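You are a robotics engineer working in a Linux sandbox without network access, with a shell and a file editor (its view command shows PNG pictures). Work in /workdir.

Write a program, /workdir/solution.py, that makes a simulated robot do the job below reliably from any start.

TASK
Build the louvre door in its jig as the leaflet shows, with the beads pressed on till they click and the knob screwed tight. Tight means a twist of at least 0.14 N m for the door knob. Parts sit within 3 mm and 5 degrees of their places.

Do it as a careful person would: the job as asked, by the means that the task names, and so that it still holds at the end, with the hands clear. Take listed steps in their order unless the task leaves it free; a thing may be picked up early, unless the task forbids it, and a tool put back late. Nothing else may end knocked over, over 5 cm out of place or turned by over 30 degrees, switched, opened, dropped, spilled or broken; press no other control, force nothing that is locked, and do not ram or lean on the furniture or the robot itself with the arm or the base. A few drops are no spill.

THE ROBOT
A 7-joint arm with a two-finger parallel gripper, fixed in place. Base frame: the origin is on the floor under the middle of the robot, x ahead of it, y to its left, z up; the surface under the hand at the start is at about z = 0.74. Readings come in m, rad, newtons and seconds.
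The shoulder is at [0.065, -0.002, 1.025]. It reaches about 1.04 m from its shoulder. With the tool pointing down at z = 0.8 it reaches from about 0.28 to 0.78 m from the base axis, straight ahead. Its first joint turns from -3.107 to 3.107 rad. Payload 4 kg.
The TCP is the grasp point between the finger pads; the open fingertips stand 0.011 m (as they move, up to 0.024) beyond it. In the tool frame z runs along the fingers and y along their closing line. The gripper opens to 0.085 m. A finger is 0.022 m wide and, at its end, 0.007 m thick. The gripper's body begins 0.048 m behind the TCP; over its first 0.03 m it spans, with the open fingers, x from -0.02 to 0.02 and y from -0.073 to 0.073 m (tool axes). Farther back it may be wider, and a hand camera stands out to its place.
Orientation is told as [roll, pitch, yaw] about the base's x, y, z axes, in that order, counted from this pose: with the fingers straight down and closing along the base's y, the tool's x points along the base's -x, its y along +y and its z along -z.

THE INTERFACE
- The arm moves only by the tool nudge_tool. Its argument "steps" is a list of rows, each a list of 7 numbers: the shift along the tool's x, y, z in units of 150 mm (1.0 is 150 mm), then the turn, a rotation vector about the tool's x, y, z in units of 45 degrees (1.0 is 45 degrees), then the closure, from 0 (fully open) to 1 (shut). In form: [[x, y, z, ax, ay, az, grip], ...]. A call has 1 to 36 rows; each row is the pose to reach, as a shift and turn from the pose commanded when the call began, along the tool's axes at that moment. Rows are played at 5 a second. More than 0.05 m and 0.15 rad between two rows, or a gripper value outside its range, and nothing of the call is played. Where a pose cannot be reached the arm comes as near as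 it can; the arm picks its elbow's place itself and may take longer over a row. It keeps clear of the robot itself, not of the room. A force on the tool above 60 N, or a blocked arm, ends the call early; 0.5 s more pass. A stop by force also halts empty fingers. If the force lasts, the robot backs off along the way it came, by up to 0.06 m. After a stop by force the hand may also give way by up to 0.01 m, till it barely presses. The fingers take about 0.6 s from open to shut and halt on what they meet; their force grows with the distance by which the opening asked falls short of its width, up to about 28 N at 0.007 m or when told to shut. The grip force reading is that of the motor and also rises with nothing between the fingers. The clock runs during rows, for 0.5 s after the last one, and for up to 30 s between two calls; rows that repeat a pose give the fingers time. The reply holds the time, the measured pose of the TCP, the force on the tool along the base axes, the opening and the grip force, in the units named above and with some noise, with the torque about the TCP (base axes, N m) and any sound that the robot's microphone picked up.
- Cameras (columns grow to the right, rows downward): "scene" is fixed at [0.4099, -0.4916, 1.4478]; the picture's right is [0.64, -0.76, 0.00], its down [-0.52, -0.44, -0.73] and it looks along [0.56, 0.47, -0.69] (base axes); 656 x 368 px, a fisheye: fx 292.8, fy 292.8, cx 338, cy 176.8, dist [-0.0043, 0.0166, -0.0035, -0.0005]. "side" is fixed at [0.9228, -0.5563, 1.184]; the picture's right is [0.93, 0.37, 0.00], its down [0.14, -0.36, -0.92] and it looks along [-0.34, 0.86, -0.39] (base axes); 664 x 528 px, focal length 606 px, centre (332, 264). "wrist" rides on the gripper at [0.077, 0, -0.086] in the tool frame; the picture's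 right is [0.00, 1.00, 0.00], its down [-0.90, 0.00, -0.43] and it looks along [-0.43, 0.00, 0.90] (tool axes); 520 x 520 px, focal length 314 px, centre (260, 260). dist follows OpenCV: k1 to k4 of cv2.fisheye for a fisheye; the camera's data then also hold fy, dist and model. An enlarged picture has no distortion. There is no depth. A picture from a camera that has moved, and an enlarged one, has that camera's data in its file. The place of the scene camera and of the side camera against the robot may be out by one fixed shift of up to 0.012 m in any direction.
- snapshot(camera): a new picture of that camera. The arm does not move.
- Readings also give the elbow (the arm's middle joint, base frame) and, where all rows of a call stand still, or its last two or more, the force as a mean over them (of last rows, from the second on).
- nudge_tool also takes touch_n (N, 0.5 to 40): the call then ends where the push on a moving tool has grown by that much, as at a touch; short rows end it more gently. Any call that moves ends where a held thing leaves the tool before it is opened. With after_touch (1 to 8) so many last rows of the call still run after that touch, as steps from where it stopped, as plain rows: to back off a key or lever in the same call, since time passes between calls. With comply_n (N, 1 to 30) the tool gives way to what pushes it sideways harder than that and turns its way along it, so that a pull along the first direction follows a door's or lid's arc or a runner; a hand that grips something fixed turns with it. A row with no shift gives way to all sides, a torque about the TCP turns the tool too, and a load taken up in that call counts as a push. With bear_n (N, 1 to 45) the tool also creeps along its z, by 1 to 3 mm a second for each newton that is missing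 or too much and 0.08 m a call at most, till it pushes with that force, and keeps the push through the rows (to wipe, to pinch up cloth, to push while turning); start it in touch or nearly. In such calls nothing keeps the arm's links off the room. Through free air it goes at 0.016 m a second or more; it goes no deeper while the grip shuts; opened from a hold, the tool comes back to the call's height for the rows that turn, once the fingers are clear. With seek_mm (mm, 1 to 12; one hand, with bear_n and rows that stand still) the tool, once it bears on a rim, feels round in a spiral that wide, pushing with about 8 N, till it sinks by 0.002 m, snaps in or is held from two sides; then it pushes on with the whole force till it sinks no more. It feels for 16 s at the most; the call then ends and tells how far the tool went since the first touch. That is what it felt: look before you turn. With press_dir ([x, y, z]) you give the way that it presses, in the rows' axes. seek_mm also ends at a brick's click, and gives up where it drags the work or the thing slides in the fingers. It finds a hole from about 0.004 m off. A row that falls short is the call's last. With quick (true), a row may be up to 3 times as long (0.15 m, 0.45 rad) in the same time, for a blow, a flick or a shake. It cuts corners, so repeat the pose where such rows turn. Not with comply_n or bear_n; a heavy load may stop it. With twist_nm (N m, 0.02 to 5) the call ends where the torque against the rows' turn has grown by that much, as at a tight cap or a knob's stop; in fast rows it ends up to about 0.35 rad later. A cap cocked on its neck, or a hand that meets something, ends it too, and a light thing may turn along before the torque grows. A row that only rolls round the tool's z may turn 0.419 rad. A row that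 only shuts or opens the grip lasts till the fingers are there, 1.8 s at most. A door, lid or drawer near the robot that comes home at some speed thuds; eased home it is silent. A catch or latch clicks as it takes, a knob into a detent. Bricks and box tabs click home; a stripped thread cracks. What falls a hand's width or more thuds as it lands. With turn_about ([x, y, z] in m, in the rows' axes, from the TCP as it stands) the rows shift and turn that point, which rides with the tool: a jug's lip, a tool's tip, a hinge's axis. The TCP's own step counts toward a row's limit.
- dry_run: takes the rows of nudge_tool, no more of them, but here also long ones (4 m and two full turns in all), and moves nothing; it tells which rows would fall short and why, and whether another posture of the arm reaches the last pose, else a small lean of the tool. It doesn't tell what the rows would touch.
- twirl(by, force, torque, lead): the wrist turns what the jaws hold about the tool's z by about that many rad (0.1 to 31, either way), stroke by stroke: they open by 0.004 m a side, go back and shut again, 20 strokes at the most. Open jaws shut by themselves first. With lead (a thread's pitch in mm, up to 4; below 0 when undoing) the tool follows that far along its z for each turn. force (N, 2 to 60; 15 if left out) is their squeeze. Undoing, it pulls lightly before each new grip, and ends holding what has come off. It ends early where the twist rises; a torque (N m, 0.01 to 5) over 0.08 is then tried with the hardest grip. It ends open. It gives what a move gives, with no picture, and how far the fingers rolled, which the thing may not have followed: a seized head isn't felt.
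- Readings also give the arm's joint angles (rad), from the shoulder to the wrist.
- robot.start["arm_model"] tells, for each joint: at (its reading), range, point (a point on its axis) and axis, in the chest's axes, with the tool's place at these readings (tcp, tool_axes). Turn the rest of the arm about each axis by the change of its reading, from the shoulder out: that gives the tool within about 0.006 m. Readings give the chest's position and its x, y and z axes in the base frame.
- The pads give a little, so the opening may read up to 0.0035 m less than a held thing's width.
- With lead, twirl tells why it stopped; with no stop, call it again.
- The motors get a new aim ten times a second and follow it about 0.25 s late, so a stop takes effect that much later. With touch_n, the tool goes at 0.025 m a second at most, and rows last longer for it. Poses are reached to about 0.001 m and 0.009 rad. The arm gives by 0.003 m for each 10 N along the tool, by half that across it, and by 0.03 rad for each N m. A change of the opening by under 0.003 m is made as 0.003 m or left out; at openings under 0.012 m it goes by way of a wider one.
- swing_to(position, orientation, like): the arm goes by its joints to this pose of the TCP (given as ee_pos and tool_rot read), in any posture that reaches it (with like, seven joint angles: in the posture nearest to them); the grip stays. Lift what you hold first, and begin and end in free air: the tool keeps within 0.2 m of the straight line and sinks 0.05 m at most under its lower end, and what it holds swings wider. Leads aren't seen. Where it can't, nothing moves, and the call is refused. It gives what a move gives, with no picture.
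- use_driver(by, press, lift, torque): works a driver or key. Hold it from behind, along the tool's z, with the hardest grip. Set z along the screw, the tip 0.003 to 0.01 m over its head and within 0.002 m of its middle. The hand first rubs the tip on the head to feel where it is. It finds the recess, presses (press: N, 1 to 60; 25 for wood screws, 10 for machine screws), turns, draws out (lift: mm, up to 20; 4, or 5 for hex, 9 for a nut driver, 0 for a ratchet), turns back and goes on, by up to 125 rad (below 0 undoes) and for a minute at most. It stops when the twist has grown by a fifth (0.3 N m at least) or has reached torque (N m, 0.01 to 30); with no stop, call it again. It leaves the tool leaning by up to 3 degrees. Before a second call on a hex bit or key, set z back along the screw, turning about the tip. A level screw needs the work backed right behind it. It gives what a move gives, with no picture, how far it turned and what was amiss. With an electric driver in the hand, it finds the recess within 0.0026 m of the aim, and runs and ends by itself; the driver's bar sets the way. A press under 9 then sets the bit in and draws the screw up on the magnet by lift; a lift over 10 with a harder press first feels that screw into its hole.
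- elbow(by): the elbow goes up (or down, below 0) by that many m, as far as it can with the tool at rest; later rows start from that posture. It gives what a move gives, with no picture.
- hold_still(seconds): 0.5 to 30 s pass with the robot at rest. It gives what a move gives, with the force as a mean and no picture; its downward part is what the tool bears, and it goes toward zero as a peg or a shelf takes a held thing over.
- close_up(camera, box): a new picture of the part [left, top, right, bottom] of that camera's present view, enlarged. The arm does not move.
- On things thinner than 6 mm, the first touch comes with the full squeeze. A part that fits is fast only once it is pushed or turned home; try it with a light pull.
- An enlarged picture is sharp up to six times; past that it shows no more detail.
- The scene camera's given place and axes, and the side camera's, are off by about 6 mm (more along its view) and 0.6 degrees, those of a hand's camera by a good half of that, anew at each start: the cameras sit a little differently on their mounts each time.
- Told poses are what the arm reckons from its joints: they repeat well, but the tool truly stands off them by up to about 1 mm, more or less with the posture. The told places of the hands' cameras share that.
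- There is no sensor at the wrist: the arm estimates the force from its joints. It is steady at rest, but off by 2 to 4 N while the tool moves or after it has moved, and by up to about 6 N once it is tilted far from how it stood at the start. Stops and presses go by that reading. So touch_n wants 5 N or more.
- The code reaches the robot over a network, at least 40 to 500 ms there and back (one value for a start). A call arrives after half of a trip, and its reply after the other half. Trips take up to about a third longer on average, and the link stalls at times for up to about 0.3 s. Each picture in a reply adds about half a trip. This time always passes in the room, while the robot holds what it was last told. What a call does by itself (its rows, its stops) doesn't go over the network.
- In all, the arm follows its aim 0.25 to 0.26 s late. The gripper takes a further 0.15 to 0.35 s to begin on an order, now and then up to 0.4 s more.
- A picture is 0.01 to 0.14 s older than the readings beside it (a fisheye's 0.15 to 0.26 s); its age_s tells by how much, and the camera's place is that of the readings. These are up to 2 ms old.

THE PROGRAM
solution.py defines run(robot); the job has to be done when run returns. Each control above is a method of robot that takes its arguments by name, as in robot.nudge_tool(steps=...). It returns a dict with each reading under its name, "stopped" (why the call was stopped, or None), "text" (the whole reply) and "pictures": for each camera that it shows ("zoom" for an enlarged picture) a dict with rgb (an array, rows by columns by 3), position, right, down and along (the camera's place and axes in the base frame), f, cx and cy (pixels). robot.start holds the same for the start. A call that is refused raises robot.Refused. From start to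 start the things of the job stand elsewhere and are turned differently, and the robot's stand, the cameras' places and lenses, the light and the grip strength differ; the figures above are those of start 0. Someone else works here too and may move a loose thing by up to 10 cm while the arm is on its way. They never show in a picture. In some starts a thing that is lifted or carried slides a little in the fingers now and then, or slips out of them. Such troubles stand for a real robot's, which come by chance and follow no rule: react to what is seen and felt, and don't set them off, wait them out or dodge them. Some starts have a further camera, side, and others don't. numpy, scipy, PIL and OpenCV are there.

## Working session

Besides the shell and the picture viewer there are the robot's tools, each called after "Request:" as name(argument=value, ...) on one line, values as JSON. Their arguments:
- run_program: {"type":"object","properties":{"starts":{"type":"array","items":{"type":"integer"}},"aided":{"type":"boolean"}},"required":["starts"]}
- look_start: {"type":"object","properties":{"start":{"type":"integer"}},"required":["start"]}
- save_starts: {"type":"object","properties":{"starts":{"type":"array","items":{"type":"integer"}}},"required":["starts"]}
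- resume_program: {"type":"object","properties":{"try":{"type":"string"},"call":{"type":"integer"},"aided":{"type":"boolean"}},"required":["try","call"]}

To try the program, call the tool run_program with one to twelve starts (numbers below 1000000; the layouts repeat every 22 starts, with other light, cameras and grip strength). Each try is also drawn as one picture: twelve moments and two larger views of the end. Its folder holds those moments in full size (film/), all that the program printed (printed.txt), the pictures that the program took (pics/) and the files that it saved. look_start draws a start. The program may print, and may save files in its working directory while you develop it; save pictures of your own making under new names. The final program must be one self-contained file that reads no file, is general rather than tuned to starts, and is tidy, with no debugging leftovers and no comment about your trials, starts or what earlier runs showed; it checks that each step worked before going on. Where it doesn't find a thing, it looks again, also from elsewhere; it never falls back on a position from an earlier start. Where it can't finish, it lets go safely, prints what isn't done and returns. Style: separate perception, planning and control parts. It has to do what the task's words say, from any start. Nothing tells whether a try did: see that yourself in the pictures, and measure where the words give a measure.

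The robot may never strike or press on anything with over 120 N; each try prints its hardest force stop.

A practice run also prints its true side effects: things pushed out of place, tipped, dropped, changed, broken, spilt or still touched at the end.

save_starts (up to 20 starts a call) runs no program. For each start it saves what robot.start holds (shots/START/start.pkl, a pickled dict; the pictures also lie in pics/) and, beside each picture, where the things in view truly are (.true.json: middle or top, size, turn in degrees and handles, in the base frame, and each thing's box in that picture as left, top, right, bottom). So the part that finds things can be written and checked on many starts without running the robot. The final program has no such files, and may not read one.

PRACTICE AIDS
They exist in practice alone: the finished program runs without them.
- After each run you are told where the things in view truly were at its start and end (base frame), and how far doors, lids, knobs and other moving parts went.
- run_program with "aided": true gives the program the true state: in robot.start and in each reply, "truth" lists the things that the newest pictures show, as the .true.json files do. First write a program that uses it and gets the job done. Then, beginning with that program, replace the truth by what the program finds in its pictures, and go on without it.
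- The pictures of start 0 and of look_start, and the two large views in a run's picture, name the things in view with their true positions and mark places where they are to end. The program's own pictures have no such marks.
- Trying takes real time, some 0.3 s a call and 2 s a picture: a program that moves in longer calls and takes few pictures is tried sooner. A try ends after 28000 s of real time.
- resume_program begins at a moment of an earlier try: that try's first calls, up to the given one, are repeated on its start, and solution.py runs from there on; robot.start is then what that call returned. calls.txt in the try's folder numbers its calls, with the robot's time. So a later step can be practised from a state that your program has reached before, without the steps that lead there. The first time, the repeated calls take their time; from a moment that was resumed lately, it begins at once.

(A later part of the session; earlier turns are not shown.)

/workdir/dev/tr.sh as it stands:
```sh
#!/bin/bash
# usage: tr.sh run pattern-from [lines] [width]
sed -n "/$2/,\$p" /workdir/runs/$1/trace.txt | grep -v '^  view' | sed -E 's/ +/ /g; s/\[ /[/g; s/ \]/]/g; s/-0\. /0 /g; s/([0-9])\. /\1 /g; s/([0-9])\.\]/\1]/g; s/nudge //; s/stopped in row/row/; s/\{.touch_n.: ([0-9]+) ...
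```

Request:
run_program(starts=[2,3,4,5,6,8,9,10,11,12,13,14], aided=true)

```text
start 2: the program ran to its end; ended at 188 s after 81 calls; force stops 0; side effects: none; picture: runs/022_start2/film.png
truly, at the start (base frame, m): knob stile middle [0.306, 0.456, 0.761], turned 45.0 degrees; plain stile middle [0.252, 0.5, 0.755], turned 45.0 degrees; door rail middle [0.951, 0.197, 0.755], turned -106.0 degrees; door rail middle [0.136, 0.599, 0.755], turned 28.0 degrees; walnut peg middle [0.254, 0.647, 0.767], turned -135.0 degrees; walnut peg middle [0.279, 0.622, 0.767], turned -135.0 degrees; walnut peg middle [0.279, 0.673, 0.767], turned -135.0 degrees; walnut peg middle [0.305, 0.647, 0.767], turned -135.0 degrees; louvre slat middle [0.588, 0.035, 0.77], turned -45.0 degrees; louvre slat middle [0.606, 0.016, 0.77], turned -45.0 degrees; louvre slat middle [0.624, -0.002, 0.77], turned -45.0 degrees; louvre slat middle [0.643, -0.02, 0.77], turned -45.0 degrees; louvre slat middle [0.661, -0.039, 0.77], turned -45.0 degrees; louvre slat middle [0.68, -0.057, 0.77], turned -45.0 degrees; louvre slat middle [0.698, -0.076, 0.77], turned -45.0 degrees; louvre slat middle [0.716, -0.094, 0.77], turned -45.0 degrees
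truly, at the end (base frame, m): knob stile middle [0.422, 0.21, 0.773], turned -45.0 degrees; plain stile middle [0.547, 0.335, 0.767], turned -45.0 degrees; door rail middle [0.951, 0.197, 0.755], turned -106.0 degrees; door rail middle [0.301, 0.48, 0.755], turned -14.0 degrees; walnut peg middle [0.254, 0.647, 0.767], turned -135.0 degrees; walnut peg middle [0.279, 0.622, 0.767], turned -135.0 degrees; walnut peg middle [0.279, 0.673, 0.767], turned -135.0 degrees; walnut peg middle [0.305, 0.647, 0.767], turned -135.0 degrees; louvre slat middle [0.588, 0.035, 0.77], turned -45.0 degrees; louvre slat middle [0.606, 0.016, 0.77], turned -45.0 degrees; louvre slat middle [0.624, -0.002, 0.77], turned -45.0 degrees; louvre slat middle [0.643, -0.02, 0.77], turned -45.0 degrees; louvre slat middle [0.661, -0.039, 0.77], turned -45.0 degrees; louvre slat middle [0.68, -0.057, 0.77], turned -45.0 degrees; louvre slat middle [0.698, -0.076, 0.77], turned -45.0 degrees; louvre slat middle [0.716, -0.094, 0.77], turned -45.0 degrees
2 the arm was stopped on its way
END Setback('the arm was stopped on its way')

start 3: the program ran to its end; ended at 1084 s after 420 calls; force stops 0; side effects: none; picture: runs/022_start3/film.png
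truly, at the start (base frame, m): knob stile middle [0.527, 0.098, 0.761], turned -4.0 degrees; plain stile middle [0.532, 0.179, 0.755], turned -1.0 degrees; door rail middle [0.74, -0.48, 0.755], turned 172.0 degrees; door rail middle [0.43, 0.336, 0.755], turned 47.0 degrees; walnut peg middle [0.587, 0.278, 0.767], turned 180.0 degrees; walnut peg middle [0.587, 0.242, 0.767], turned 180.0 degrees; walnut peg middle [0.623, 0.278, 0.767], turned 180.0 degrees; walnut peg middle [0.623, 0.242, 0.767], turned 180.0 degrees; louvre slat middle [0.39, -0.391, 0.77], turned -90.0 degrees; louvre slat middle [0.39, -0.417, 0.77], turned -90.0 degrees; louvre slat middle [0.39, -0.443, 0.77], turned -90.0 degrees; louvre slat middle [0.39, -0.469, 0.77], turned -90.0 degrees; louvre slat middle [0.39, -0.495, 0.77], turned -90.0 degrees; louvre slat middle [0.39, -0.521, 0.77], turned -90.0 degrees; louvre slat middle [0.39, -0.547, 0.77], turned -90.0 degrees; louvre slat middle [0.39, -0.573, 0.77], turned -90.0 degrees
truly, at the end (base frame, m): knob stile middle [0.397, -0.15, 0.773], turned -90.0 degrees; plain stile middle [0.573, -0.15, 0.767], turned -90.0 degrees; door rail middle [0.485, -0.297, 0.767], turned -90.0 degrees; door rail middle [0.485, -0.003, 0.767], turned 90.0 degrees; walnut peg middle [0.573, -0.003, 0.773], turned 135.0 degrees; walnut peg middle [0.397, -0.003, 0.773], turned 135.0 degrees; walnut peg middle [0.573, -0.297, 0.773], turned 90.0 degrees; walnut peg middle [0.397, -0.297, 0.773], turned 90.0 degrees; louvre slat middle [0.485, -0.044, 0.768], turned -90.0 degrees; louvre slat middle [0.485, -0.07, 0.768], turned -90.0 degrees; louvre slat middle [0.485, -0.096, 0.768], turned -90.0 degrees; louvre slat middle [0.485, -0.122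, 0.768], turned -90.0 degrees; louvre slat middle [0.485, -0.148, 0.768], turned -90.0 degrees; louvre slat middle [0.485, -0.174, 0.768], turned -90.0 degrees; louvre slat middle [0.485, -0.2, 0.768], turned -90.0 degrees; louvre slat middle [0.485, -0.226, 0.768], turned -90.0 degrees

start 4: the program ran to its end; ended at 114 s after 49 calls; force stops 0; side effects: ld stile0 is still touched; picture: runs/022_start4/film.png
truly, at the start (base frame, m): knob stile middle [0.749, 0.147, 0.761], turned -1.0 degrees; plain stile middle [0.653, 0.227, 0.755], turned -178.0 degrees; door rail middle [0.689, -0.459, 0.755], turned 38.0 degrees; door rail middle [0.403, 0.354, 0.755], turned -127.0 degrees; walnut peg middle [0.587, 0.328, 0.767], turned 180.0 degrees; walnut peg middle [0.587, 0.292, 0.767], turned 180.0 degrees; walnut peg middle [0.623, 0.328, 0.767], turned 180.0 degrees; walnut peg middle [0.623, 0.292, 0.767], turned 180.0 degrees; louvre slat middle [0.39, -0.341, 0.77], turned -90.0 degrees; louvre slat middle [0.39, -0.367, 0.77], turned -90.0 degrees; louvre slat middle [0.39, -0.393, 0.77], turned -90.0 degrees; louvre slat middle [0.39, -0.419, 0.77], turned -90.0 degrees; louvre slat middle [0.39, -0.445, 0.77], turned -90.0 degrees; louvre slat middle [0.39, -0.471, 0.77], turned -90.0 degrees; louvre slat middle [0.39, -0.497, 0.77], turned -90.0 degrees; louvre slat middle [0.39, -0.523, 0.77], turned -90.0 degrees
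truly, at the end (base frame, m): knob stile middle [0.75, 0.146, 0.806], turned -1.0 degrees; plain stile middle [0.653, 0.227, 0.755], turned -178.0 degrees; door rail middle [0.689, -0.459, 0.755], turned 38.0 degrees; door rail middle [0.403, 0.354, 0.755], turned -127.0 degrees; walnut peg middle [0.587, 0.328, 0.767], turned 180.0 degrees; walnut peg middle [0.587, 0.292, 0.767], turned 180.0 degrees; walnut peg middle [0.623, 0.328, 0.767], turned 180.0 degrees; walnut peg middle [0.623, 0.292, 0.767], turned 180.0 degrees; louvre slat middle [0.39, -0.341, 0.77], turned -90.0 degrees; louvre slat middle [0.39, -0.367, 0.77], turned -90.0 degrees; louvre slat middle [0.39, -0.393, 0.77], turned -90.0 degrees; louvre slat middle [0.39, -0.419, 0.77], turned -90.0 degrees; louvre slat middle [0.39, -0.445, 0.77], turned -90.0 degrees; louvre slat middle [0.39, -0.471, 0.77], turned -90.0 degrees; louvre slat middle [0.39, -0.497, 0.77], turned -90.0 degrees; louvre slat middle [0.39, -0.523, 0.77], turned -90.0 degrees
0 no clear way
END Setback('no clear way')

start 5: the program ran to its end; ended at 391 s after 183 calls; force stops 0; side effects: none; picture: runs/022_start5/film.png
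truly, at the start (base frame, m): knob stile middle [0.474, 0.05, 0.761], turned 3.0 degrees; plain stile middle [0.468, 0.122, 0.755], turned 0.0 degrees; door rail middle [0.714, -0.536, 0.755], turned 122.0 degrees; door rail middle [0.381, 0.279, 0.755], turned 16.0 degrees; walnut peg middle [0.587, 0.228, 0.767], turned 180.0 degrees; walnut peg middle [0.587, 0.192, 0.767], turned 180.0 degrees; walnut peg middle [0.623, 0.228, 0.767], turned 180.0 degrees; walnut peg middle [0.623, 0.192, 0.767], turned 180.0 degrees; louvre slat middle [0.39, -0.441, 0.77], turned -90.0 degrees; louvre slat middle [0.39, -0.467, 0.77], turned -90.0 degrees; louvre slat middle [0.39, -0.493, 0.77], turned -90.0 degrees; louvre slat middle [0.39, -0.519, 0.77], turned -90.0 degrees; louvre slat middle [0.39, -0.545, 0.77], turned -90.0 degrees; louvre slat middle [0.39, -0.571, 0.77], turned -90.0 degrees; louvre slat middle [0.39, -0.597, 0.77], turned -90.0 degrees; louvre slat middle [0.39, -0.623, 0.77], turned -90.0 degrees
truly, at the end (base frame, m): knob stile middle [0.397, -0.2, 0.773], turned -90.0 degrees; plain stile middle [0.573, -0.2, 0.767], turned -90.0 degrees; door rail middle [0.75, -0.591, 0.755], turned 118.0 degrees; door rail middle [0.486, -0.053, 0.767], turned -90.0 degrees; walnut peg middle [0.587, 0.228, 0.767], turned 180.0 degrees; walnut peg middle [0.397, -0.053, 0.773], turned 180.0 degrees; walnut peg middle [0.623, 0.228, 0.767], turned 180.0 degrees; walnut peg middle [0.623, 0.192, 0.767], turned 180.0 degrees; louvre slat middle [0.39, -0.441, 0.77], turned -90.0 degrees; louvre slat middle [0.39, -0.467, 0.77], turned -90.0 degrees; louvre slat middle [0.39, -0.493, 0.77], turned -90.0 degrees; louvre slat middle [0.39, -0.519, 0.77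], turned -90.0 degrees; louvre slat middle [0.39, -0.545, 0.77], turned -90.0 degrees; louvre slat middle [0.39, -0.571, 0.77], turned -90.0 degrees; louvre slat middle [0.39, -0.597, 0.77], turned -90.0 degrees; louvre slat middle [0.39, -0.623, 0.77], turned -90.0 degrees
1 no way to take the plain stile
3 the fingers have missed the rail
3 the fingers have missed the rail
3 the fingers have missed the rail
5 no way to take the peg
5 no way to take the peg
5 no way to take the peg
END KeyError(('rail', 1))

start 6: the program ran to its end; ended at 116 s after 50 calls; force stops 0; side effects: ld stile0 is still touched; picture: runs/022_start6/film.png
truly, at the start (base frame, m): knob stile middle [0.3, 0.449, 0.761], turned 47.0 degrees; plain stile middle [0.252, 0.5, 0.755], turned 45.0 degrees; door rail middle [0.925, 0.099, 0.755], turned -151.0 degrees; door rail middle [0.113, 0.542, 0.755], turned 156.0 degrees; walnut peg middle [0.254, 0.647, 0.767], turned -135.0 degrees; walnut peg middle [0.279, 0.622, 0.767], turned -135.0 degrees; walnut peg middle [0.279, 0.673, 0.767], turned -135.0 degrees; walnut peg middle [0.305, 0.647, 0.767], turned -135.0 degrees; louvre slat middle [0.588, 0.035, 0.77], turned -45.0 degrees; louvre slat middle [0.606, 0.016, 0.77], turned -45.0 degrees; louvre slat middle [0.624, -0.002, 0.77], turned -45.0 degrees; louvre slat middle [0.643, -0.02, 0.77], turned -45.0 degrees; louvre slat middle [0.661, -0.039, 0.77], turned -45.0 degrees; louvre slat middle [0.68, -0.057, 0.77], turned -45.0 degrees; louvre slat middle [0.698, -0.076, 0.77], turned -45.0 degrees; louvre slat middle [0.716, -0.094, 0.77], turned -45.0 degrees
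truly, at the end (base frame, m): knob stile middle [0.422, 0.21, 0.778], turned -45.0 degrees; plain stile middle [0.252, 0.5, 0.755], turned 45.0 degrees; door rail middle [0.925, 0.099, 0.755], turned -151.0 degrees; door rail middle [0.113, 0.542, 0.755], turned 156.0 degrees; walnut peg middle [0.254, 0.647, 0.767], turned -135.0 degrees; walnut peg middle [0.279, 0.622, 0.767], turned -135.0 degrees; walnut peg middle [0.279, 0.673, 0.767], turned -135.0 degrees; walnut peg middle [0.305, 0.647, 0.767], turned -135.0 degrees; louvre slat middle [0.588, 0.035, 0.77], turned -45.0 degrees; louvre slat middle [0.606, 0.016, 0.77], turned -45.0 degrees; louvre slat middle [0.624, -0.002, 0.77], turned -45.0 degrees; louvre slat middle [0.643, -0.02, 0.77], turned -45.0 degrees; louvre slat middle [0.661, -0.039, 0.77], turned -45.0 degrees; louvre slat middle [0.68, -0.057, 0.77], turned -45.0 degrees; louvre slat middle [0.698, -0.076, 0.77], turned -45.0 degrees; louvre slat middle [0.716, -0.094, 0.77], turned -45.0 degrees
0 the stile does not go down
END Setback('the stile does not go down')

start 8: the program ran to its end; ended at 1241 s after 427 calls; force stops 0; side effects: none; picture: runs/022_start8/film.png
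truly, at the start (base frame, m): knob stile middle [0.337, 0.497, 0.761], turned 45.0 degrees; plain stile middle [0.277, 0.535, 0.755], turned 44.0 degrees; door rail middle [0.943, 0.255, 0.755], turned 114.0 degrees; door rail middle [0.193, 0.714, 0.755], turned -64.0 degrees; walnut peg middle [0.289, 0.682, 0.767], turned -135.0 degrees; walnut peg middle [0.315, 0.657, 0.767], turned -135.0 degrees; walnut peg middle [0.315, 0.708, 0.767], turned -135.0 degrees; walnut peg middle [0.34, 0.682, 0.767], turned -135.0 degrees; louvre slat middle [0.623, 0.07, 0.77], turned -45.0 degrees; louvre slat middle [0.641, 0.052, 0.77], turned -45.0 degrees; louvre slat middle [0.66, 0.033, 0.77], turned -45.0 degrees; louvre slat middle [0.678, 0.015, 0.77], turned -45.0 degrees; louvre slat middle [0.697, -0.003, 0.77], turned -45.0 degrees; louvre slat middle [0.715, -0.022, 0.77], turned -45.0 degrees; louvre slat middle [0.733, -0.04, 0.77], turned -45.0 degrees; louvre slat middle [0.752, -0.059, 0.77], turned -45.0 degrees
truly, at the end (base frame, m): knob stile middle [0.457, 0.245, 0.773], turned -45.0 degrees; plain stile middle [0.582, 0.37, 0.767], turned -45.0 degrees; door rail middle [0.624, 0.204, 0.767], turned 135.0 degrees; door rail middle [0.416, 0.412, 0.767], turned -45.0 degrees; walnut peg middle [0.478, 0.474, 0.773], turned 180.0 degrees; walnut peg middle [0.353, 0.349, 0.773], turned 180.0 degrees; walnut peg middle [0.686, 0.266, 0.773], turned 180.0 degrees; walnut peg middle [0.561, 0.142, 0.773], turned 141.0 degrees; louvre slat middle [0.445, 0.383, 0.768], turned -45.0 degrees; louvre slat middle [0.463, 0.365, 0.768], turned -45.0 degrees; louvre slat middle [0.481, 0.346, 0.768], turned -45.0 degrees; louvre slat middle [0.499,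 0.328, 0.768], turned -45.0 degrees; louvre slat middle [0.518, 0.309, 0.768], turned -45.0 degrees; louvre slat middle [0.536, 0.291, 0.768], turned -45.0 degrees; louvre slat middle [0.554, 0.273, 0.768], turned -45.0 degrees; louvre slat middle [0.573, 0.254, 0.768], turned -45.0 degrees

start 9: the program ran to its end; ended at 285 s after 119 calls; force stops 0; side effects: ld rail0 is still touched; picture: runs/022_start9/film.png
truly, at the start (base frame, m): knob stile middle [0.337, 0.471, 0.761], turned -136.0 degrees; plain stile middle [0.281, 0.521, 0.755], turned 44.0 degrees; door rail middle [0.87, 0.15, 0.755], turned 44.0 degrees; door rail middle [0.16, 0.634, 0.755], turned -119.0 degrees; walnut peg middle [0.289, 0.682, 0.767], turned -135.0 degrees; walnut peg middle [0.315, 0.657, 0.767], turned -135.0 degrees; walnut peg middle [0.315, 0.708, 0.767], turned -135.0 degrees; walnut peg middle [0.34, 0.682, 0.767], turned -135.0 degrees; louvre slat middle [0.623, 0.07, 0.77], turned -45.0 degrees; louvre slat middle [0.641, 0.052, 0.77], turned -45.0 degrees; louvre slat middle [0.66, 0.033, 0.77], turned -45.0 degrees; louvre slat middle [0.678, 0.015, 0.77], turned -45.0 degrees; louvre slat middle [0.697, -0.003, 0.77], turned -45.0 degrees; louvre slat middle [0.715, -0.022, 0.77], turned -45.0 degrees; louvre slat middle [0.733, -0.04, 0.77], turned -45.0 degrees; louvre slat middle [0.752, -0.059, 0.77], turned -45.0 degrees
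truly, at the end (base frame, m): knob stile middle [0.457, 0.245, 0.773], turned -45.0 degrees; plain stile middle [0.582, 0.37, 0.767], turned -45.0 degrees; door rail middle [0.624, 0.204, 0.767], turned 135.0 degrees; door rail middle [0.416, 0.412, 0.767], turned 135.0 degrees; walnut peg middle [0.289, 0.682, 0.767], turned -135.0 degrees; walnut peg middle [0.315, 0.657, 0.767], turned -135.0 degrees; walnut peg middle [0.315, 0.708, 0.767], turned -135.0 degrees; walnut peg middle [0.34, 0.682, 0.767], turned -135.0 degrees; louvre slat middle [0.623, 0.07, 0.77], turned -45.0 degrees; louvre slat middle [0.641, 0.052, 0.77], turned -45.0 degrees; louvre slat middle [0.66, 0.033, 0.77], turned -45.0 degrees; louvre slat middle [0.678, 0.015, 0.77], turned -45.0 degrees; louvre slat middle [0.697, -0.003, 0.77], turned -45.0 degrees; louvre slat middle [0.715, -0.022, 0.77], turned -45.0 degrees; louvre slat middle [0.733, -0.04, 0.77], turned -45.0 degrees; louvre slat middle [0.752, -0.059, 0.77], turned -45.0 degrees
2 the rail is no longer where it was
3 the rail does not go down
END Setback('the rail does not go down')

start 10: the program ran to its end; ended at 1016 s after 406 calls; force stops 0; side effects: none; picture: runs/022_start10/film.png
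truly, at the start (base frame, m): knob stile middle [0.223, 0.508, 0.761], turned 40.0 degrees; plain stile middle [0.182, 0.571, 0.755], turned 45.0 degrees; door rail middle [0.823, 0.227, 0.755], turned 51.0 degrees; door rail middle [0.06, 0.656, 0.755], turned -95.0 degrees; walnut peg middle [0.183, 0.718, 0.767], turned -135.0 degrees; walnut peg middle [0.208, 0.692, 0.767], turned -135.0 degrees; walnut peg middle [0.208, 0.743, 0.767], turned -135.0 degrees; walnut peg middle [0.234, 0.718, 0.767], turned -135.0 degrees; louvre slat middle [0.517, 0.105, 0.77], turned -45.0 degrees; louvre slat middle [0.535, 0.087, 0.77], turned -45.0 degrees; louvre slat middle [0.554, 0.069, 0.77], turned -45.0 degrees; louvre slat middle [0.572, 0.05, 0.77], turned -45.0 degrees; louvre slat middle [0.59, 0.032, 0.77], turned -45.0 degrees; louvre slat middle [0.609, 0.014, 0.77], turned -45.0 degrees; louvre slat middle [0.627, -0.005, 0.77], turned -45.0 degrees; louvre slat middle [0.646, -0.023, 0.77], turned -45.0 degrees
truly, at the end (base frame, m): knob stile middle [0.351, 0.281, 0.773], turned -45.0 degrees; plain stile middle [0.476, 0.406, 0.767], turned -45.0 degrees; door rail middle [0.518, 0.239, 0.767], turned 135.0 degrees; door rail middle [0.31, 0.448, 0.767], turned 135.0 degrees; walnut peg middle [0.372, 0.51, 0.773], turned -179.0 degrees; walnut peg middle [0.247, 0.385, 0.773], turned -180.0 degrees; walnut peg middle [0.208, 0.743, 0.767], turned -135.0 degrees; walnut peg middle [0.455, 0.177, 0.773], turned -180.0 degrees; louvre slat middle [0.338, 0.419, 0.768], turned -45.0 degrees; louvre slat middle [0.357, 0.4, 0.768], turned -45.0 degrees; louvre slat middle [0.375, 0.382, 0.768], turned -45.0 degrees; louvre slat middle [0.393, 0.363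, 0.768], turned -45.0 degrees; louvre slat middle [0.412, 0.345, 0.768], turned -45.0 degrees; louvre slat middle [0.43, 0.327, 0.768], turned -45.0 degrees; louvre slat middle [0.449, 0.308, 0.768], turned -45.0 degrees; louvre slat middle [0.467, 0.29, 0.768], turned -45.0 degrees
7 no way to take the peg
7 no way to take the peg
7 no way to take the peg

start 11: the program ran to its end; ended at 991 s after 412 calls; force stops 0; side effects: none; picture: runs/022_start11/film.png
truly, at the start (base frame, m): knob stile middle [0.328, 0.39, 0.761], turned 50.0 degrees; plain stile middle [0.306, 0.494, 0.755], turned 40.0 degrees; door rail middle [0.962, 0.032, 0.755], turned -135.0 degrees; door rail middle [0.143, 0.498, 0.755], turned -62.0 degrees; walnut peg middle [0.289, 0.612, 0.767], turned -135.0 degrees; walnut peg middle [0.315, 0.586, 0.767], turned -135.0 degrees; walnut peg middle [0.315, 0.637, 0.767], turned -135.0 degrees; walnut peg middle [0.34, 0.612, 0.767], turned -135.0 degrees; louvre slat middle [0.623, -0.001, 0.77], turned -45.0 degrees; louvre slat middle [0.641, -0.019, 0.77], turned -45.0 degrees; louvre slat middle [0.66, -0.037, 0.77], turned -45.0 degrees; louvre slat middle [0.678, -0.056, 0.77], turned -45.0 degrees; louvre slat middle [0.697, -0.074, 0.77], turned -45.0 degrees; louvre slat middle [0.715, -0.092, 0.77], turned -45.0 degrees; louvre slat middle [0.733, -0.111, 0.77], turned -45.0 degrees; louvre slat middle [0.752, -0.129, 0.77], turned -45.0 degrees
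truly, at the end (base frame, m): knob stile middle [0.457, 0.174, 0.773], turned -45.0 degrees; plain stile middle [0.582, 0.3, 0.767], turned -45.0 degrees; door rail middle [0.624, 0.133, 0.767], turned -45.0 degrees; door rail middle [0.416, 0.342, 0.767], turned -45.0 degrees; walnut peg middle [0.478, 0.403, 0.773], turned -180.0 degrees; walnut peg middle [0.354, 0.279, 0.773], turned -122.0 degrees; walnut peg middle [0.315, 0.637, 0.767], turned -135.0 degrees; walnut peg middle [0.562, 0.071, 0.773], turned -180.0 degrees; louvre slat middle [0.444, 0.312, 0.768], turned -45.0 degrees; louvre slat middle [0.462, 0.293, 0.768], turned -45.0 degrees; louvre slat middle [0.482, 0.276, 0.768], turned -45.0 degrees; louvre slat middle [0.499, 0.257, 0.768], turned -45.0 degrees; louvre slat middle [0.518, 0.238, 0.768], turned -45.0 degrees; louvre slat middle [0.536, 0.22, 0.768], turned -45.0 degrees; louvre slat middle [0.555, 0.202, 0.768], turned -45.0 degrees; louvre slat middle [0.573, 0.183, 0.768], turned -45.0 degrees
7 no way to take the peg
7 no way to take the peg
7 no way to take the peg
END IndexError('list index out of range')

start 12: the program ran to its end; ended at 323 s after 129 calls; force stops 0; side effects: none; picture: runs/022_start12/film.png
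truly, at the start (base frame, m): knob stile middle [0.393, 0.525, 0.761], turned 46.0 degrees; plain stile middle [0.309, 0.534, 0.755], turned 46.0 degrees; door rail middle [1.016, 0.275, 0.755], turned 73.0 degrees; door rail middle [0.158, 0.61, 0.755], turned 54.0 degrees; walnut peg middle [0.289, 0.682, 0.767], turned -135.0 degrees; walnut peg middle [0.315, 0.657, 0.767], turned -135.0 degrees; walnut peg middle [0.315, 0.708, 0.767], turned -135.0 degrees; walnut peg middle [0.34, 0.682, 0.767], turned -135.0 degrees; louvre slat middle [0.623, 0.07, 0.77], turned -45.0 degrees; louvre slat middle [0.641, 0.052, 0.77], turned -45.0 degrees; louvre slat middle [0.66, 0.033, 0.77], turned -45.0 degrees; louvre slat middle [0.678, 0.015, 0.77], turned -45.0 degrees; louvre slat middle [0.697, -0.003, 0.77], turned -45.0 degrees; louvre slat middle [0.715, -0.022, 0.77], turned -45.0 degrees; louvre slat middle [0.733, -0.04, 0.77], turned -45.0 degrees; louvre slat middle [0.752, -0.059, 0.77], turned -45.0 degrees
truly, at the end (base frame, m): knob stile middle [0.457, 0.245, 0.773], turned -45.0 degrees; plain stile middle [0.582, 0.37, 0.767], turned -45.0 degrees; door rail middle [1.021, 0.297, 0.755], turned 67.0 degrees; door rail middle [0.416, 0.412, 0.767], turned -45.0 degrees; walnut peg middle [0.289, 0.682, 0.767], turned -135.0 degrees; walnut peg middle [0.478, 0.474, 0.773], turned -180.0 degrees; walnut peg middle [0.315, 0.708, 0.767], turned -135.0 degrees; walnut peg middle [0.34, 0.682, 0.767], turned -135.0 degrees; louvre slat middle [0.623, 0.07, 0.77], turned -45.0 degrees; louvre slat middle [0.641, 0.052, 0.77], turned -45.0 degrees; louvre slat middle [0.66, 0.033, 0.77], turned -45.0 degrees; louvre slat middle [0.678, 0.015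, 0.77], turned -45.0 degrees; louvre slat middle [0.697, -0.003, 0.77], turned -45.0 degrees; louvre slat middle [0.715, -0.022, 0.77], turned -45.0 degrees; louvre slat middle [0.733, -0.04, 0.77], turned -45.0 degrees; louvre slat middle [0.752, -0.059, 0.77], turned -45.0 degrees
3 the fingers have missed the rail
3 no way to take the rail
3 no way to take the rail
4 no way to take the peg
4 no way to take the peg
4 no way to take the peg
END KeyError(('rail', 1))

start 13: the program ran to its end; ended at 1065 s after 426 calls; force stops 0; side effects: none; picture: runs/022_start13/film.png
truly, at the start (base frame, m): knob stile middle [0.284, 0.437, 0.761], turned 44.0 degrees; plain stile middle [0.251, 0.514, 0.755], turned 45.0 degrees; door rail middle [0.879, 0.105, 0.755], turned 33.0 degrees; door rail middle [0.097, 0.613, 0.755], turned 112.0 degrees; walnut peg middle [0.254, 0.647, 0.767], turned -135.0 degrees; walnut peg middle [0.279, 0.622, 0.767], turned -135.0 degrees; walnut peg middle [0.279, 0.673, 0.767], turned -135.0 degrees; walnut peg middle [0.305, 0.647, 0.767], turned -135.0 degrees; louvre slat middle [0.588, 0.035, 0.77], turned -45.0 degrees; louvre slat middle [0.606, 0.016, 0.77], turned -45.0 degrees; louvre slat middle [0.624, -0.002, 0.77], turned -45.0 degrees; louvre slat middle [0.643, -0.02, 0.77], turned -45.0 degrees; louvre slat middle [0.661, -0.039, 0.77], turned -45.0 degrees; louvre slat middle [0.68, -0.057, 0.77], turned -45.0 degrees; louvre slat middle [0.698, -0.076, 0.77], turned -45.0 degrees; louvre slat middle [0.716, -0.094, 0.77], turned -45.0 degrees
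truly, at the end (base frame, m): knob stile middle [0.422, 0.21, 0.773], turned -45.0 degrees; plain stile middle [0.547, 0.335, 0.767], turned -45.0 degrees; door rail middle [0.588, 0.168, 0.767], turned 135.0 degrees; door rail middle [0.38, 0.376, 0.767], turned 135.0 degrees; walnut peg middle [0.443, 0.439, 0.773], turned -180.0 degrees; walnut peg middle [0.318, 0.314, 0.773], turned 180.0 degrees; walnut peg middle [0.65, 0.231, 0.773], turned 135.0 degrees; walnut peg middle [0.526, 0.106, 0.773], turned 134.0 degrees; louvre slat middle [0.409, 0.348, 0.768], turned -45.0 degrees; louvre slat middle [0.427, 0.329, 0.768], turned -45.0 degrees; louvre slat middle [0.446, 0.311, 0.768], turned -45.0 degrees; louvre slat middle [0.464, 0.293, 0.768], turned -45.0 degrees; louvre slat middle [0.482, 0.274, 0.768], turned -45.0 degrees; louvre slat middle [0.501, 0.256, 0.768], turned -45.0 degrees; louvre slat middle [0.519, 0.237, 0.768], turned -45.0 degrees; louvre slat middle [0.537, 0.219, 0.768], turned -45.0 degrees
0 the knob stile is no longer where it was

start 14: the program ran to its end; ended at 1080 s after 441 calls; force stops 0; side effects: none; picture: runs/022_start14/film.png
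truly, at the start (base frame, m): knob stile middle [0.481, 0.206, 0.761], turned -1.0 degrees; plain stile middle [0.483, 0.275, 0.755], turned -2.0 degrees; door rail middle [0.786, -0.309, 0.755], turned -10.0 degrees; door rail middle [0.77, 0.446, 0.755], turned -79.0 degrees; walnut peg middle [0.587, 0.378, 0.767], turned 180.0 degrees; walnut peg middle [0.587, 0.342, 0.767], turned 180.0 degrees; walnut peg middle [0.623, 0.378, 0.767], turned 180.0 degrees; walnut peg middle [0.623, 0.342, 0.767], turned 180.0 degrees; louvre slat middle [0.39, -0.291, 0.77], turned -90.0 degrees; louvre slat middle [0.39, -0.317, 0.77], turned -90.0 degrees; louvre slat middle [0.39, -0.343, 0.77], turned -90.0 degrees; louvre slat middle [0.39, -0.369, 0.77], turned -90.0 degrees; louvre slat middle [0.39, -0.395, 0.77], turned -90.0 degrees; louvre slat middle [0.39, -0.421, 0.77], turned -90.0 degrees; louvre slat middle [0.39, -0.447, 0.77], turned -90.0 degrees; louvre slat middle [0.39, -0.473, 0.77], turned -90.0 degrees
truly, at the end (base frame, m): knob stile middle [0.397, -0.05, 0.773], turned -90.0 degrees; plain stile middle [0.573, -0.05, 0.767], turned -90.0 degrees; door rail middle [0.486, 0.097, 0.767], turned 90.0 degrees; door rail middle [0.485, -0.198, 0.767], turned -90.0 degrees; walnut peg middle [0.574, 0.097, 0.773], turned 135.0 degrees; walnut peg middle [0.397, 0.097, 0.773], turned 135.0 degrees; walnut peg middle [0.573, -0.197, 0.773], turned 135.0 degrees; walnut peg middle [0.397, -0.197, 0.773], turned 83.0 degrees; louvre slat middle [0.486, 0.057, 0.768], turned -90.0 degrees; louvre slat middle [0.485, 0.031, 0.768], turned -90.0 degrees; louvre slat middle [0.485, 0.005, 0.768], turned -90.0 degrees; louvre slat middle [0.485, -0.021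, 0.768], turned -90.0 degrees; louvre slat middle [0.485, -0.047, 0.768], turned -90.0 degrees; louvre slat middle [0.485, -0.073, 0.768], turned -90.0 degrees; louvre slat middle [0.485, -0.099, 0.768], turned -90.0 degrees; louvre slat middle [0.485, -0.125, 0.768], turned -90.0 degrees
2 the rail is no longer where it was
12 the fingers have missed the slat
```

```bash
cd /workdir && grep -h "" /dev/null; for d in runs/022_*; do grep -n "heard\|TRUTH\|stopped in" $d/trace.txt | grep -v "TOUCH' *|" | sed -E "s/ +/ /g; s/\| err.*//" | grep -v "heard: snap" | cut -c1-260 | sed "s/^/${d#runs/022_} /"; done | head -30; grep -c "heard: snap" runs/022_*/trace.txt | tr '\n' ' '; dev/tr.sh 022_start2 '== 2' 22 200 | tail -12
```

```text
start2 108: #81 nudge n=16 F=[-0.1 2. 0.3] gap=8.4 stopped in row 11: the held thing left the tool; the commanded pose is now the measured one 
runs/022_start10/trace.txt:2 runs/022_start11/trace.txt:2 runs/022_start12/trace.txt:0 runs/022_start13/trace.txt:2 runs/022_start14/trace.txt:2 runs/022_start2/trace.txt:0 runs/022_start3/trace.txt:2 runs/022_start4/trace.txt:0 runs/022_start5/trace.txt:0 runs/022_start6/trace.txt:0 runs/022_start8/trace.txt:2 runs/022_start9/trace.txt:0  #81 n=16 F=[-0.1 2 0.3] gap=8.4 row 11: the held thing left the tool; the commanded pose is now the measured one | err=[15.9 -74.8 1 0.2 0.3 -18.2] part=[-222 16 37]
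!! the arm was stopped on its way
Traceback (most recent call last):
 File "solution.py", line 1505, in run
 tr(f'== {k} {f.__name__} {a}'); f(*a); break
 ~^^^^
 File "solution.py", line 1317, in rail
 self.handler.hover(goal @ shift(z=38))
 ~~~~~~~~~~~~~~~~~~^^^^^^^^^^^^^^^^^^^^
 File "solution.py", line 1234, in hover
 arm.travel(self.world, self.tool_for(part_pose))
 ~~~~~~~~~~^^^^^^^^^^^^^^^^^^^^^^^^^^^^^^^^^^^^^^
```

```bash
cd /workdir && cat > tmp/inhand.py <<'E'
import sys,re,glob,numpy as np
for d in sys.argv[1:]:
    L=open(d+'/trace.txt').read().splitlines(); held=False; step=''; out=[]
    for l in L:
        if l.startswith('=='): step=l.split()[1]
        if l.startswith('  #'): held='part=' in l; first=True
        m=re.match(r'  (fit\d+) (.*) v\[.*d=\[(.*)\] sup=([\d.]+)',l)
        if m and held and first:
            first=False; v=np.array(m[3].split(),float)
            if abs(v[:3]).max()>1.6 or abs(v[3:]).max()>1 or float(m[4])<.75: out.append(f"   s{step} {m[1]} {m[2]} {v.round(1).tolist()} {m[4]}")
    print(d[5:]); print('\n'.join(out))
E
python3 tmp/inhand.py runs/022_* | grep -v '^$'; dev/tr.sh 022_start6 '#4[3-9] ' 12 170;  dev/tr.sh 022_start9 '#11[3-9] ' 10 170
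```

```text
022_start10
   s0 fit31 knob stile [0.6, -0.5, -0.6, -1.1, -0.0, -0.1] 0.86
   s1 fit42 plain stile [0.1, 0.6, -0.1, 1.2, 0.4, -0.1] 0.89
   s3 fit50 rail [0.9, 0.0, -2.2, 0.2, -0.4, 0.1] 0.98
   s4 fit58 peg [-0.1, 0.0, -1.6, -0.0, 0.3, -0.0] 0.96
   s8 fit67 slat [-0.1, 0.2, 2.6, 0.0, -0.0, -0.0] 0.89
   s10 fit73 slat [0.1, 0.4, -0.0, 0.0, 0.0, 0.3] 0.66
   s12 fit79 slat [0.5, 0.4, -0.1, 0.0, 0.0, 0.3] 0.71
   s13 fit82 slat [0.1, 0.3, -0.8, 0.0, 0.0, 0.3] 0.64
   s16 fit91 slat [0.0, 0.3, 0.5, 0.0, 0.0, 0.2] 0.69
   s19 fit120 knob [-0.9, -1.0, -3.2, -0.2, 0.2, -0.0] 0.98
022_start11
   s4 fit44 peg [-1.6, -0.1, -2.1, 0.3, -0.4, 0.0] 0.95
   s4 fit48 peg [-1.8, -0.0, 1.0, 0.0, 3.5, 0.0] 0.96
   s4 fit50 peg [-1.2, 0.0, 0.3, 0.1, 2.2, 0.0] 0.96
   s4 fit52 peg [-1.4, 0.2, -0.2, 0.2, 1.7, -0.0] 0.97
   s6 fit58 peg [-1.1, 0.0, -2.7, 0.9, -0.6, 0.0] 0.97
   s9 fit64 slat [0.5, 0.0, 1.9, 0.0, -0.0, 0.0] 0.89
   s12 fit73 slat [-0.0, 0.0, 1.9, 0.0, -0.0, -0.0] 0.91
   s16 fit85 slat [-1.0, -0.0, 2.4, -0.0, -0.0, 0.0] 0.94
   s18 fit105 bead [0.3, 0.0, -2.4, 0.0, -0.9, -0.0] 0.96
022_start12
022_start13
   s5 fit56 peg [0.4, 0.1, 0.5, 0.1, 1.2, 0.0] 0.97
   s7 fit62 peg [-0.1, 0.2, -0.1, 0.0, 1.1, -0.0] 0.95
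   s18 fit104 bead [0.2, -0.0, -1.9, 0.0, -0.9, 0.2] 0.97
   s19 fit119 knob [-0.6, -0.8, -2.1, 0.3, -0.3, -0.0] 0.96
022_start14
   s4 fit46 peg [-0.4, -0.1, 0.4, -0.0, 1.0, 0.0] 0.94
   s5 fit49 peg [-0.2, 0.0, 0.1, 0.2, 2.2, -0.0] 0.96
   s6 fit52 peg [-0.3, 0.0, 0.7, 0.2, 2.5, -0.0] 0.96
   s7 fit55 peg [-0.3, 0.1, -0.8, 0.1, 1.1, -0.0] 0.94
   s9 fit61 slat [0.8, -0.1, 2.1, 0.0, -0.0, -0.1] 0.93
   s10 fit64 slat [-0.8, -0.1, 1.6, 0.0, -0.0, -0.1] 0.95
   s11 fit67 slat [0.6, 0.1, 0.3, 0.0, -0.0, 0.1] 0.55
   s13 fit74 slat [-0.4, 0.1, 0.7, 0.0, 0.0, 0.1] 0.66
   s14 fit77 slat [0.9, -0.1, 2.2, 0.0, -0.0, -0.1] 0.95
   s15 fit80 slat [-0.4, -0.1, 2.0, 0.0, -0.0, -0.1] 0.95
   s16 fit83 slat [0.3, -0.1, 2.3, 0.0, -0.0, -0.1] 0.95
   s19 fit112 knob [-1.2, 0.7, -2.9, -0.1, -0.3, 0.0] 0.96
022_start2
   s0 fit15 knob stile [-0.5, -0.1, -2.6, -0.1, -0.0, 0.0] 0.91
   s1 fit26 plain stile [-0.0, 0.1, -5.2, 0.3, 0.2, -0.0] 0.91
022_start3
   s1 fit26 plain stile [-0.7, -0.2, -5.0, 0.5, 0.5, -0.0] 0.91
   s4 fit44 peg [0.4, 0.4, -0.6, 0.5, 1.6, -0.0] 0.92
   s5 fit47 peg [-0.1, 0.2, 0.2, 0.4, 2.5, -0.0] 0.95
   s6 fit50 peg [-0.3, -0.0, 0.8, 0.2, 2.9, -0.0] 0.95
   s7 fit53 peg [0.3, -0.2, 1.2, -0.2, 1.7, 0.0] 0.94
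   s10 fit62 slat [-0.5, 0.2, -2.4, 0.0, 0.0, 0.1] 0.79
   s14 fit74 slat [0.3, -0.2, 0.6, -0.0, 0.0, 0.0] 0.71
   s15 fit77 slat [0.1, -0.2, 1.0, -0.0, -0.0, 0.0] 0.74
   s16 fit80 slat [-0.4, -0.3, 2.3, 0.0, -0.0, -0.0] 0.93
   s18 fit95 bead [1.3, 0.3, -5.5, 0.0, -3.4, 0.1] 0.96
   s19 fit104 knob [-1.1, -0.2, -3.5, 0.4, -0.5, -0.0] 0.97
022_start4
022_start5
   s0 fit15 knob stile [0.9, -0.5, -2.9, -0.5, 0.3, -0.1] 0.90
022_start6
022_start8
   s4 fit44 peg [-0.1, 0.2, 0.4, 0.4, 2.7, -0.0] 0.94
   s5 fit47 peg [0.2, -0.2, 0.9, 0.1, 1.6, -0.0] 0.94
   s6 fit50 peg [0.5, -0.3, 1.2, -0.2, 1.2, -0.0] 0.96
   s7 fit53 peg [0.4, -0.1, 0.7, 0.2, 1.4, -0.0] 0.95
   s8 fit56 slat [-0.1, -0.4, 2.6, 0.0, -0.0, -0.0] 0.89
   s9 fit59 slat [-0.1, -0.4, 2.7, 0.0, -0.0, -0.0] 0.89
   s10 fit62 slat [0.3, -0.2, -0.7, -0.0, -0.0, 0.2] 0.70
   s11 fit65 slat [-0.1, -0.4, 2.6, 0.0, -0.0, -0.0] 0.89
   s12 fit68 slat [0.3, -0.4, 2.6, -0.0, -0.0, -0.0] 0.92
   s15 fit77 slat [0.2, -0.4, 1.7, -0.0, -0.0, -0.0] 0.91
   s16 fit80 slat [-0.2, -0.4, 1.8, -0.0, -0.0, 0.1] 0.93
   s18 fit95 bead [-0.0, 0.3, -1.9, 0.1, -0.4, 0.2] 0.98
   s19 fit115 knob [0.4, -1.3, -2.5, -0.1, 0.1, -0.0] 0.97
022_start9
   s1 fit26 plain stile [0.2, 0.3, 0.0, 1.0, -0.0, 0.1] 0.92
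 #43 n=10 F=[-2.2 -0.9 0.6] gap=55.9 | err=[-0.4 0.2 0.2 0.1 0.1 -0.1]
 fit14 knob stile v[17] d=[-0.99 0.19 0.24 -0.03 -0.11 0.14] sup=0.90/0.87 n=257
 #45 n=11 T9 F=[-1.9 0.5 0.2] gap=55.9 | err=[-0.3 0.4 0.7 0.1 0 0]
 #46 n=4 F=[-1.7 0.2 0] gap=44.0 | err=[-0.1 0.2 0.3 0.1 0.1 -0.1]
 #47 n=7 F=[0.4 -0.9 -4.9] gap=44.0 | err=[-0.4 0.2 0.2 0.1 0 0] part=[-256.1 -5.6 32.4]
 #48 n=19 F=[-2.2 1.4 -1.8] gap=44.0 | err=[0.3 0.4 -0.1 -0.1 0.2 -0.3] part=[0.4 -88.5 22.1]
 fit15 knob stile v[18] d=[-0.31 -0.6 0.69 -0.42 -0.03 -0.04] sup=0.90/0.97 n=209
 #50 n=13 T12 F=[-2 -0.2 -2.9] gap=44.0 row 12: TOUCH' | err=[-0.4 -0.1 -12 0.1 0.4 -0.2] part=[-0.1 -88.9 4.9]
!! the stile does not go down
Traceback (most recent call last):
 File "solution.py", line 1505, in run
 tr(f'== {k} {f.__name__} {a}'); f(*a); break
!! the rail does not go down
Traceback (most recent call last):
 File "solution.py", line 1505, in run
```

```bash
cd /workdir && show(){ grep -B$3 -A$4 "  $2 " runs/$1/trace.txt | grep -v '^  view' | sed -E 's/ +/ /g; s/\[ /[/g; s/ \]/]/g; s/-0\. /0 /g; s/([0-9])\. /\1 /g; s/nudge //; s/stopped in row/row/' | cut -c1-150; echo; }; show 022_start2 fit26 7 1; show 022_start3 fit26 7 1; show 022_start3 fit95 6 4; dev/tr.sh 022_start14 '== 12' 8 150; dev/tr.sh 022_start5 '== 3' 80 150 | grep -B4 "!!" | head -18;  dev/tr.sh 022_start12 '== 3' 80 150 | grep -B4 "!!" | head -6
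```

```text
 fit25 plain stile v[22] d=[0.15 0.09 -0.33 0.01 0.01 -0.09] sup=0.88/0.88 n=262
 #63 n=13 {'touch_n': 9} F=[-2.3 2 1.9] gap=64.4 | err=[-0.1 0.8 0.1 0.1 0 -0.3]
 #64 n=4 F=[-2.2 1.4 1.9] gap=44.1 | err=[-0.1 0.8 0.2 0.1 0.1 -0.1]
 #65 n=7 F=[-1.5 1.6 -1.7] gap=44.1 | err=[-0.2 0.7 -0.2 0.2 0 -0.1] part=[-324.6 -3.1 33.3]
 #66 n=19 F=[-1.3 0.5 -3.7] gap=44.1 | err=[0.4 0.4 -0.7 -0.2 0.4 -0.3] part=[0.7 87.4 22.7]
 fit26 plain stile v[23] d=[-0.04 0.13 -5.23 0.29 0.15 -0.01] sup=0.91/0.97 n=203
 #68 n=11 {'touch_n': 12} F=[-0.8 -0.1 -2.3] gap=44.1 row 11: TOUCH' | err=[0.6 0.5 -7.7 0.1 -0.1 0.1] part=[0.5 88.7 0.7]

 fit25 plain stile v[21] d=[-0.1 -0.46 -0.53 0.02 0.03 -0.02] sup=0.90/0.93 n=236
 #58 n=12 {'touch_n': 9} F=[0.3 1 1.9] gap=64.4 | err=[-0.3 0.2 0 -0.4 0.1 0.1]
 #59 n=4 F=[0.3 0.7 1.8] gap=43.9 | err=[0.5 -0.3 -0.6 -0.2 0.5 -0.]
 #60 n=7 F=[2.3 0.5 -1.4] gap=43.9 | err=[0.4 0.2 -0.3 -0.2 0.4 -0.] part=[-328.1 47.6 33.]
 #61 n=19 F=[1 -0.4 -1.1] gap=43.9 | err=[0 0.6 -1 0 0.2 0.3] part=[0.2 87.4 23.]
 #62 n=3 F=[1.2 0.1 -0.5] gap=43.9 | err=[0.2 -1 -0.2 0 0.2 -0.3] part=[0.4 89 22.2]
 fit26 plain stile v[22] d=[-0.69 -0.15 -5.04 0.46 0.51 -0.02] sup=0.91/0.97 n=191
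 #64 n=11 {'touch_n': 12} F=[-0.5 0.7 0.6] gap=43.9 row 11: TOUCH' | err=[0.1 1 -6.8 0 -0.4 -0.1] part=[-0.3 88 -0.2]

 fit94 bead v[87] d=[-1.53 -0.25 -0.08 0 0.01 0.06] sup=0.97/0.00 n=152
 #382 n=11 {'touch_n': 9} F=[-0.3 1.3 0.9] gap=39.9 | err=[0 0.1 0.1 0.2 0.1 0.]
 #383 n=4 F=[-0.3 1.3 1.2] gap=24.1 | err=[0.1 0.1 -0.2 0.2 0.1 0.]
 #384 n=5 F=[0.4 2.8 -0.4] gap=24.1 | err=[0.1 0 -0.2 0.2 0.1 0.] part=[346.3 74 30.6]
 #385 n=15 F=[1.4 0.3 0.4] gap=24.1 | err=[0.2 0 -0.3 0 0.1 -0.1] part=[-0.1 -103.4 62.5]
 fit95 bead v[88] d=[1.32 0.26 -5.46 0.05 -3.44 0.1] sup=0.96/0.00 n=134
 fit96 knob stile v[88] d=[-0.25 0 0 0 0 0.03] sup=0.81/0.89 n=89
 #387 n=3 F=[-1.3 0.8 0.] gap=24.1 | err=[0 0 0.1 0.1 -0.1 -0.] part=[-0.6 -79.4 60.]
 #388 n=27 {'touch_n': 10} F=[0.5 0.2 -2.4] gap=24.1 row 26: TOUCH' heard: snap | err=[0.8 -0.2 -6.1 0 -0.3 -0.1] part=[-0.2 -79.1 28.3]
 #389 n=4 F=[0.9 1.6 -1.3] gap=36.0 | err=[0.5 -0.1 -1.1 0.3 0.1 -0.1]

== 12 slat [4]
 #268 n=4 F=[1.1 -0.2 0.9] gap=12.7 | err=[-0.2 -0.2 -0.2 0.1 0.1 -0.1]
 #269 n=13 F=[-0.1 -0.6 1.4] gap=12.7 | err=[0 0.1 -0.8 0.1 -0.1 -0.2]
 fit69 slat v[67] d=[-0.23 0.38 0.13 0 0 0.51] sup=0.95/0.00 n=82
 #271 n=11 T9 F=[-1.2 -0.1 1.6] gap=12.7 | err=[0.3 -0.1 -0.5 0.2 0.2 -0]
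 #272 n=4 F=[-0.3 0.1 5.9] gap=0.0 | err=[1.2 1.1 -4.3 -0.3 0 -0]
 #273 n=4 F=[-0.9 -0.1 1] gap=12.7 | err=[1 0.9 -4.4 -0.3 0 -0]
 #274 n=7 F=[-1.3 0.2 -0.7] gap=12.7 | err=[-0.2 0 -0.9 -0.3 0 -0]
 #140 n=13 T9 F=[1.1 -0.4 -0.8] gap=62.5 | err=[-0.4 0.1 -0.2 -0.2 0 0.2]
 #141 n=4 F=[0.5 -0.2 2.3] gap=0.0 | err=[0.9 2.4 -4.4 -0.4 0.1 -0.2]
 #142 n=4 F=[0.7 -1 -0.2] gap=62.0 | err=[0.8 2.2 -4.5 -0.4 0 -0.2]
 #143 n=7 F=[0.3 -0.8 -0.9] gap=62.0 | err=[0 -0.2 -0.4 0.1 0 -0.2]
!! the fingers have missed the rail
--
 #149 n=12 T9 F=[1.2 -1.7 -1.2] gap=62.0 | err=[0.1 0.2 -0.2 0.1 -0.1 0.1]
 #150 n=4 F=[1.2 -0.3 1.8] gap=0.0 | err=[1.1 1.8 -4.6 -0.2 0 -0.1]
 #151 n=4 F=[1.1 -0.3 -0.5] gap=62.0 | err=[0.8 1.7 -4.3 -0.2 -0.1 -0]
 #152 n=7 F=[2.3 -1.7 -0.4] gap=62.0 | err=[0.2 0.3 -0.2 -0.2 -0.1 -0]
!! the fingers have missed the rail
--
 #160 n=4 F=[1 0.1 1.4] gap=0.0 | err=[3.6 1 -3.9 -0.2 0.1 -0.4]
 #161 n=4 F=[1.1 -1.3 -1.6] gap=61.5 | err=[3.4 1.1 -4 -0.3 0.1 -0.4]
 #162 n=7 F=[1.5 -0.5 -0.1] gap=61.5 | err=[0.8 -0.9 -0.3 0.1 -0.1 -0.1]
 #163 n=3 F=[2.3 -1.4 0] gap=61.5 | err=[0 0.5 -0.3 0.1 -0.1 -0.1]
!! the fingers have missed the rail
--
 #92 n=13 T9 F=[0.3 -0.3 0.3] gap=62.3 | err=[0.3 0 -0.5 -0.2 0.1 0]
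 #93 n=4 F=[0.5 -1.4 0.7] gap=0.0 | err=[4 -0.8 -2.5 -0.3 0.4 0]
 #94 n=4 F=[0.3 -0.1 -0.9] gap=61.5 | err=[0.2 0.3 -0.5 0.3 0 0.1]
 #95 n=7 F=[-0.6 0.5 -1] gap=61.5 | err=[0.4 0.4 -0.3 0.2 0 0.1]
!! the fingers have missed the rail
--
```

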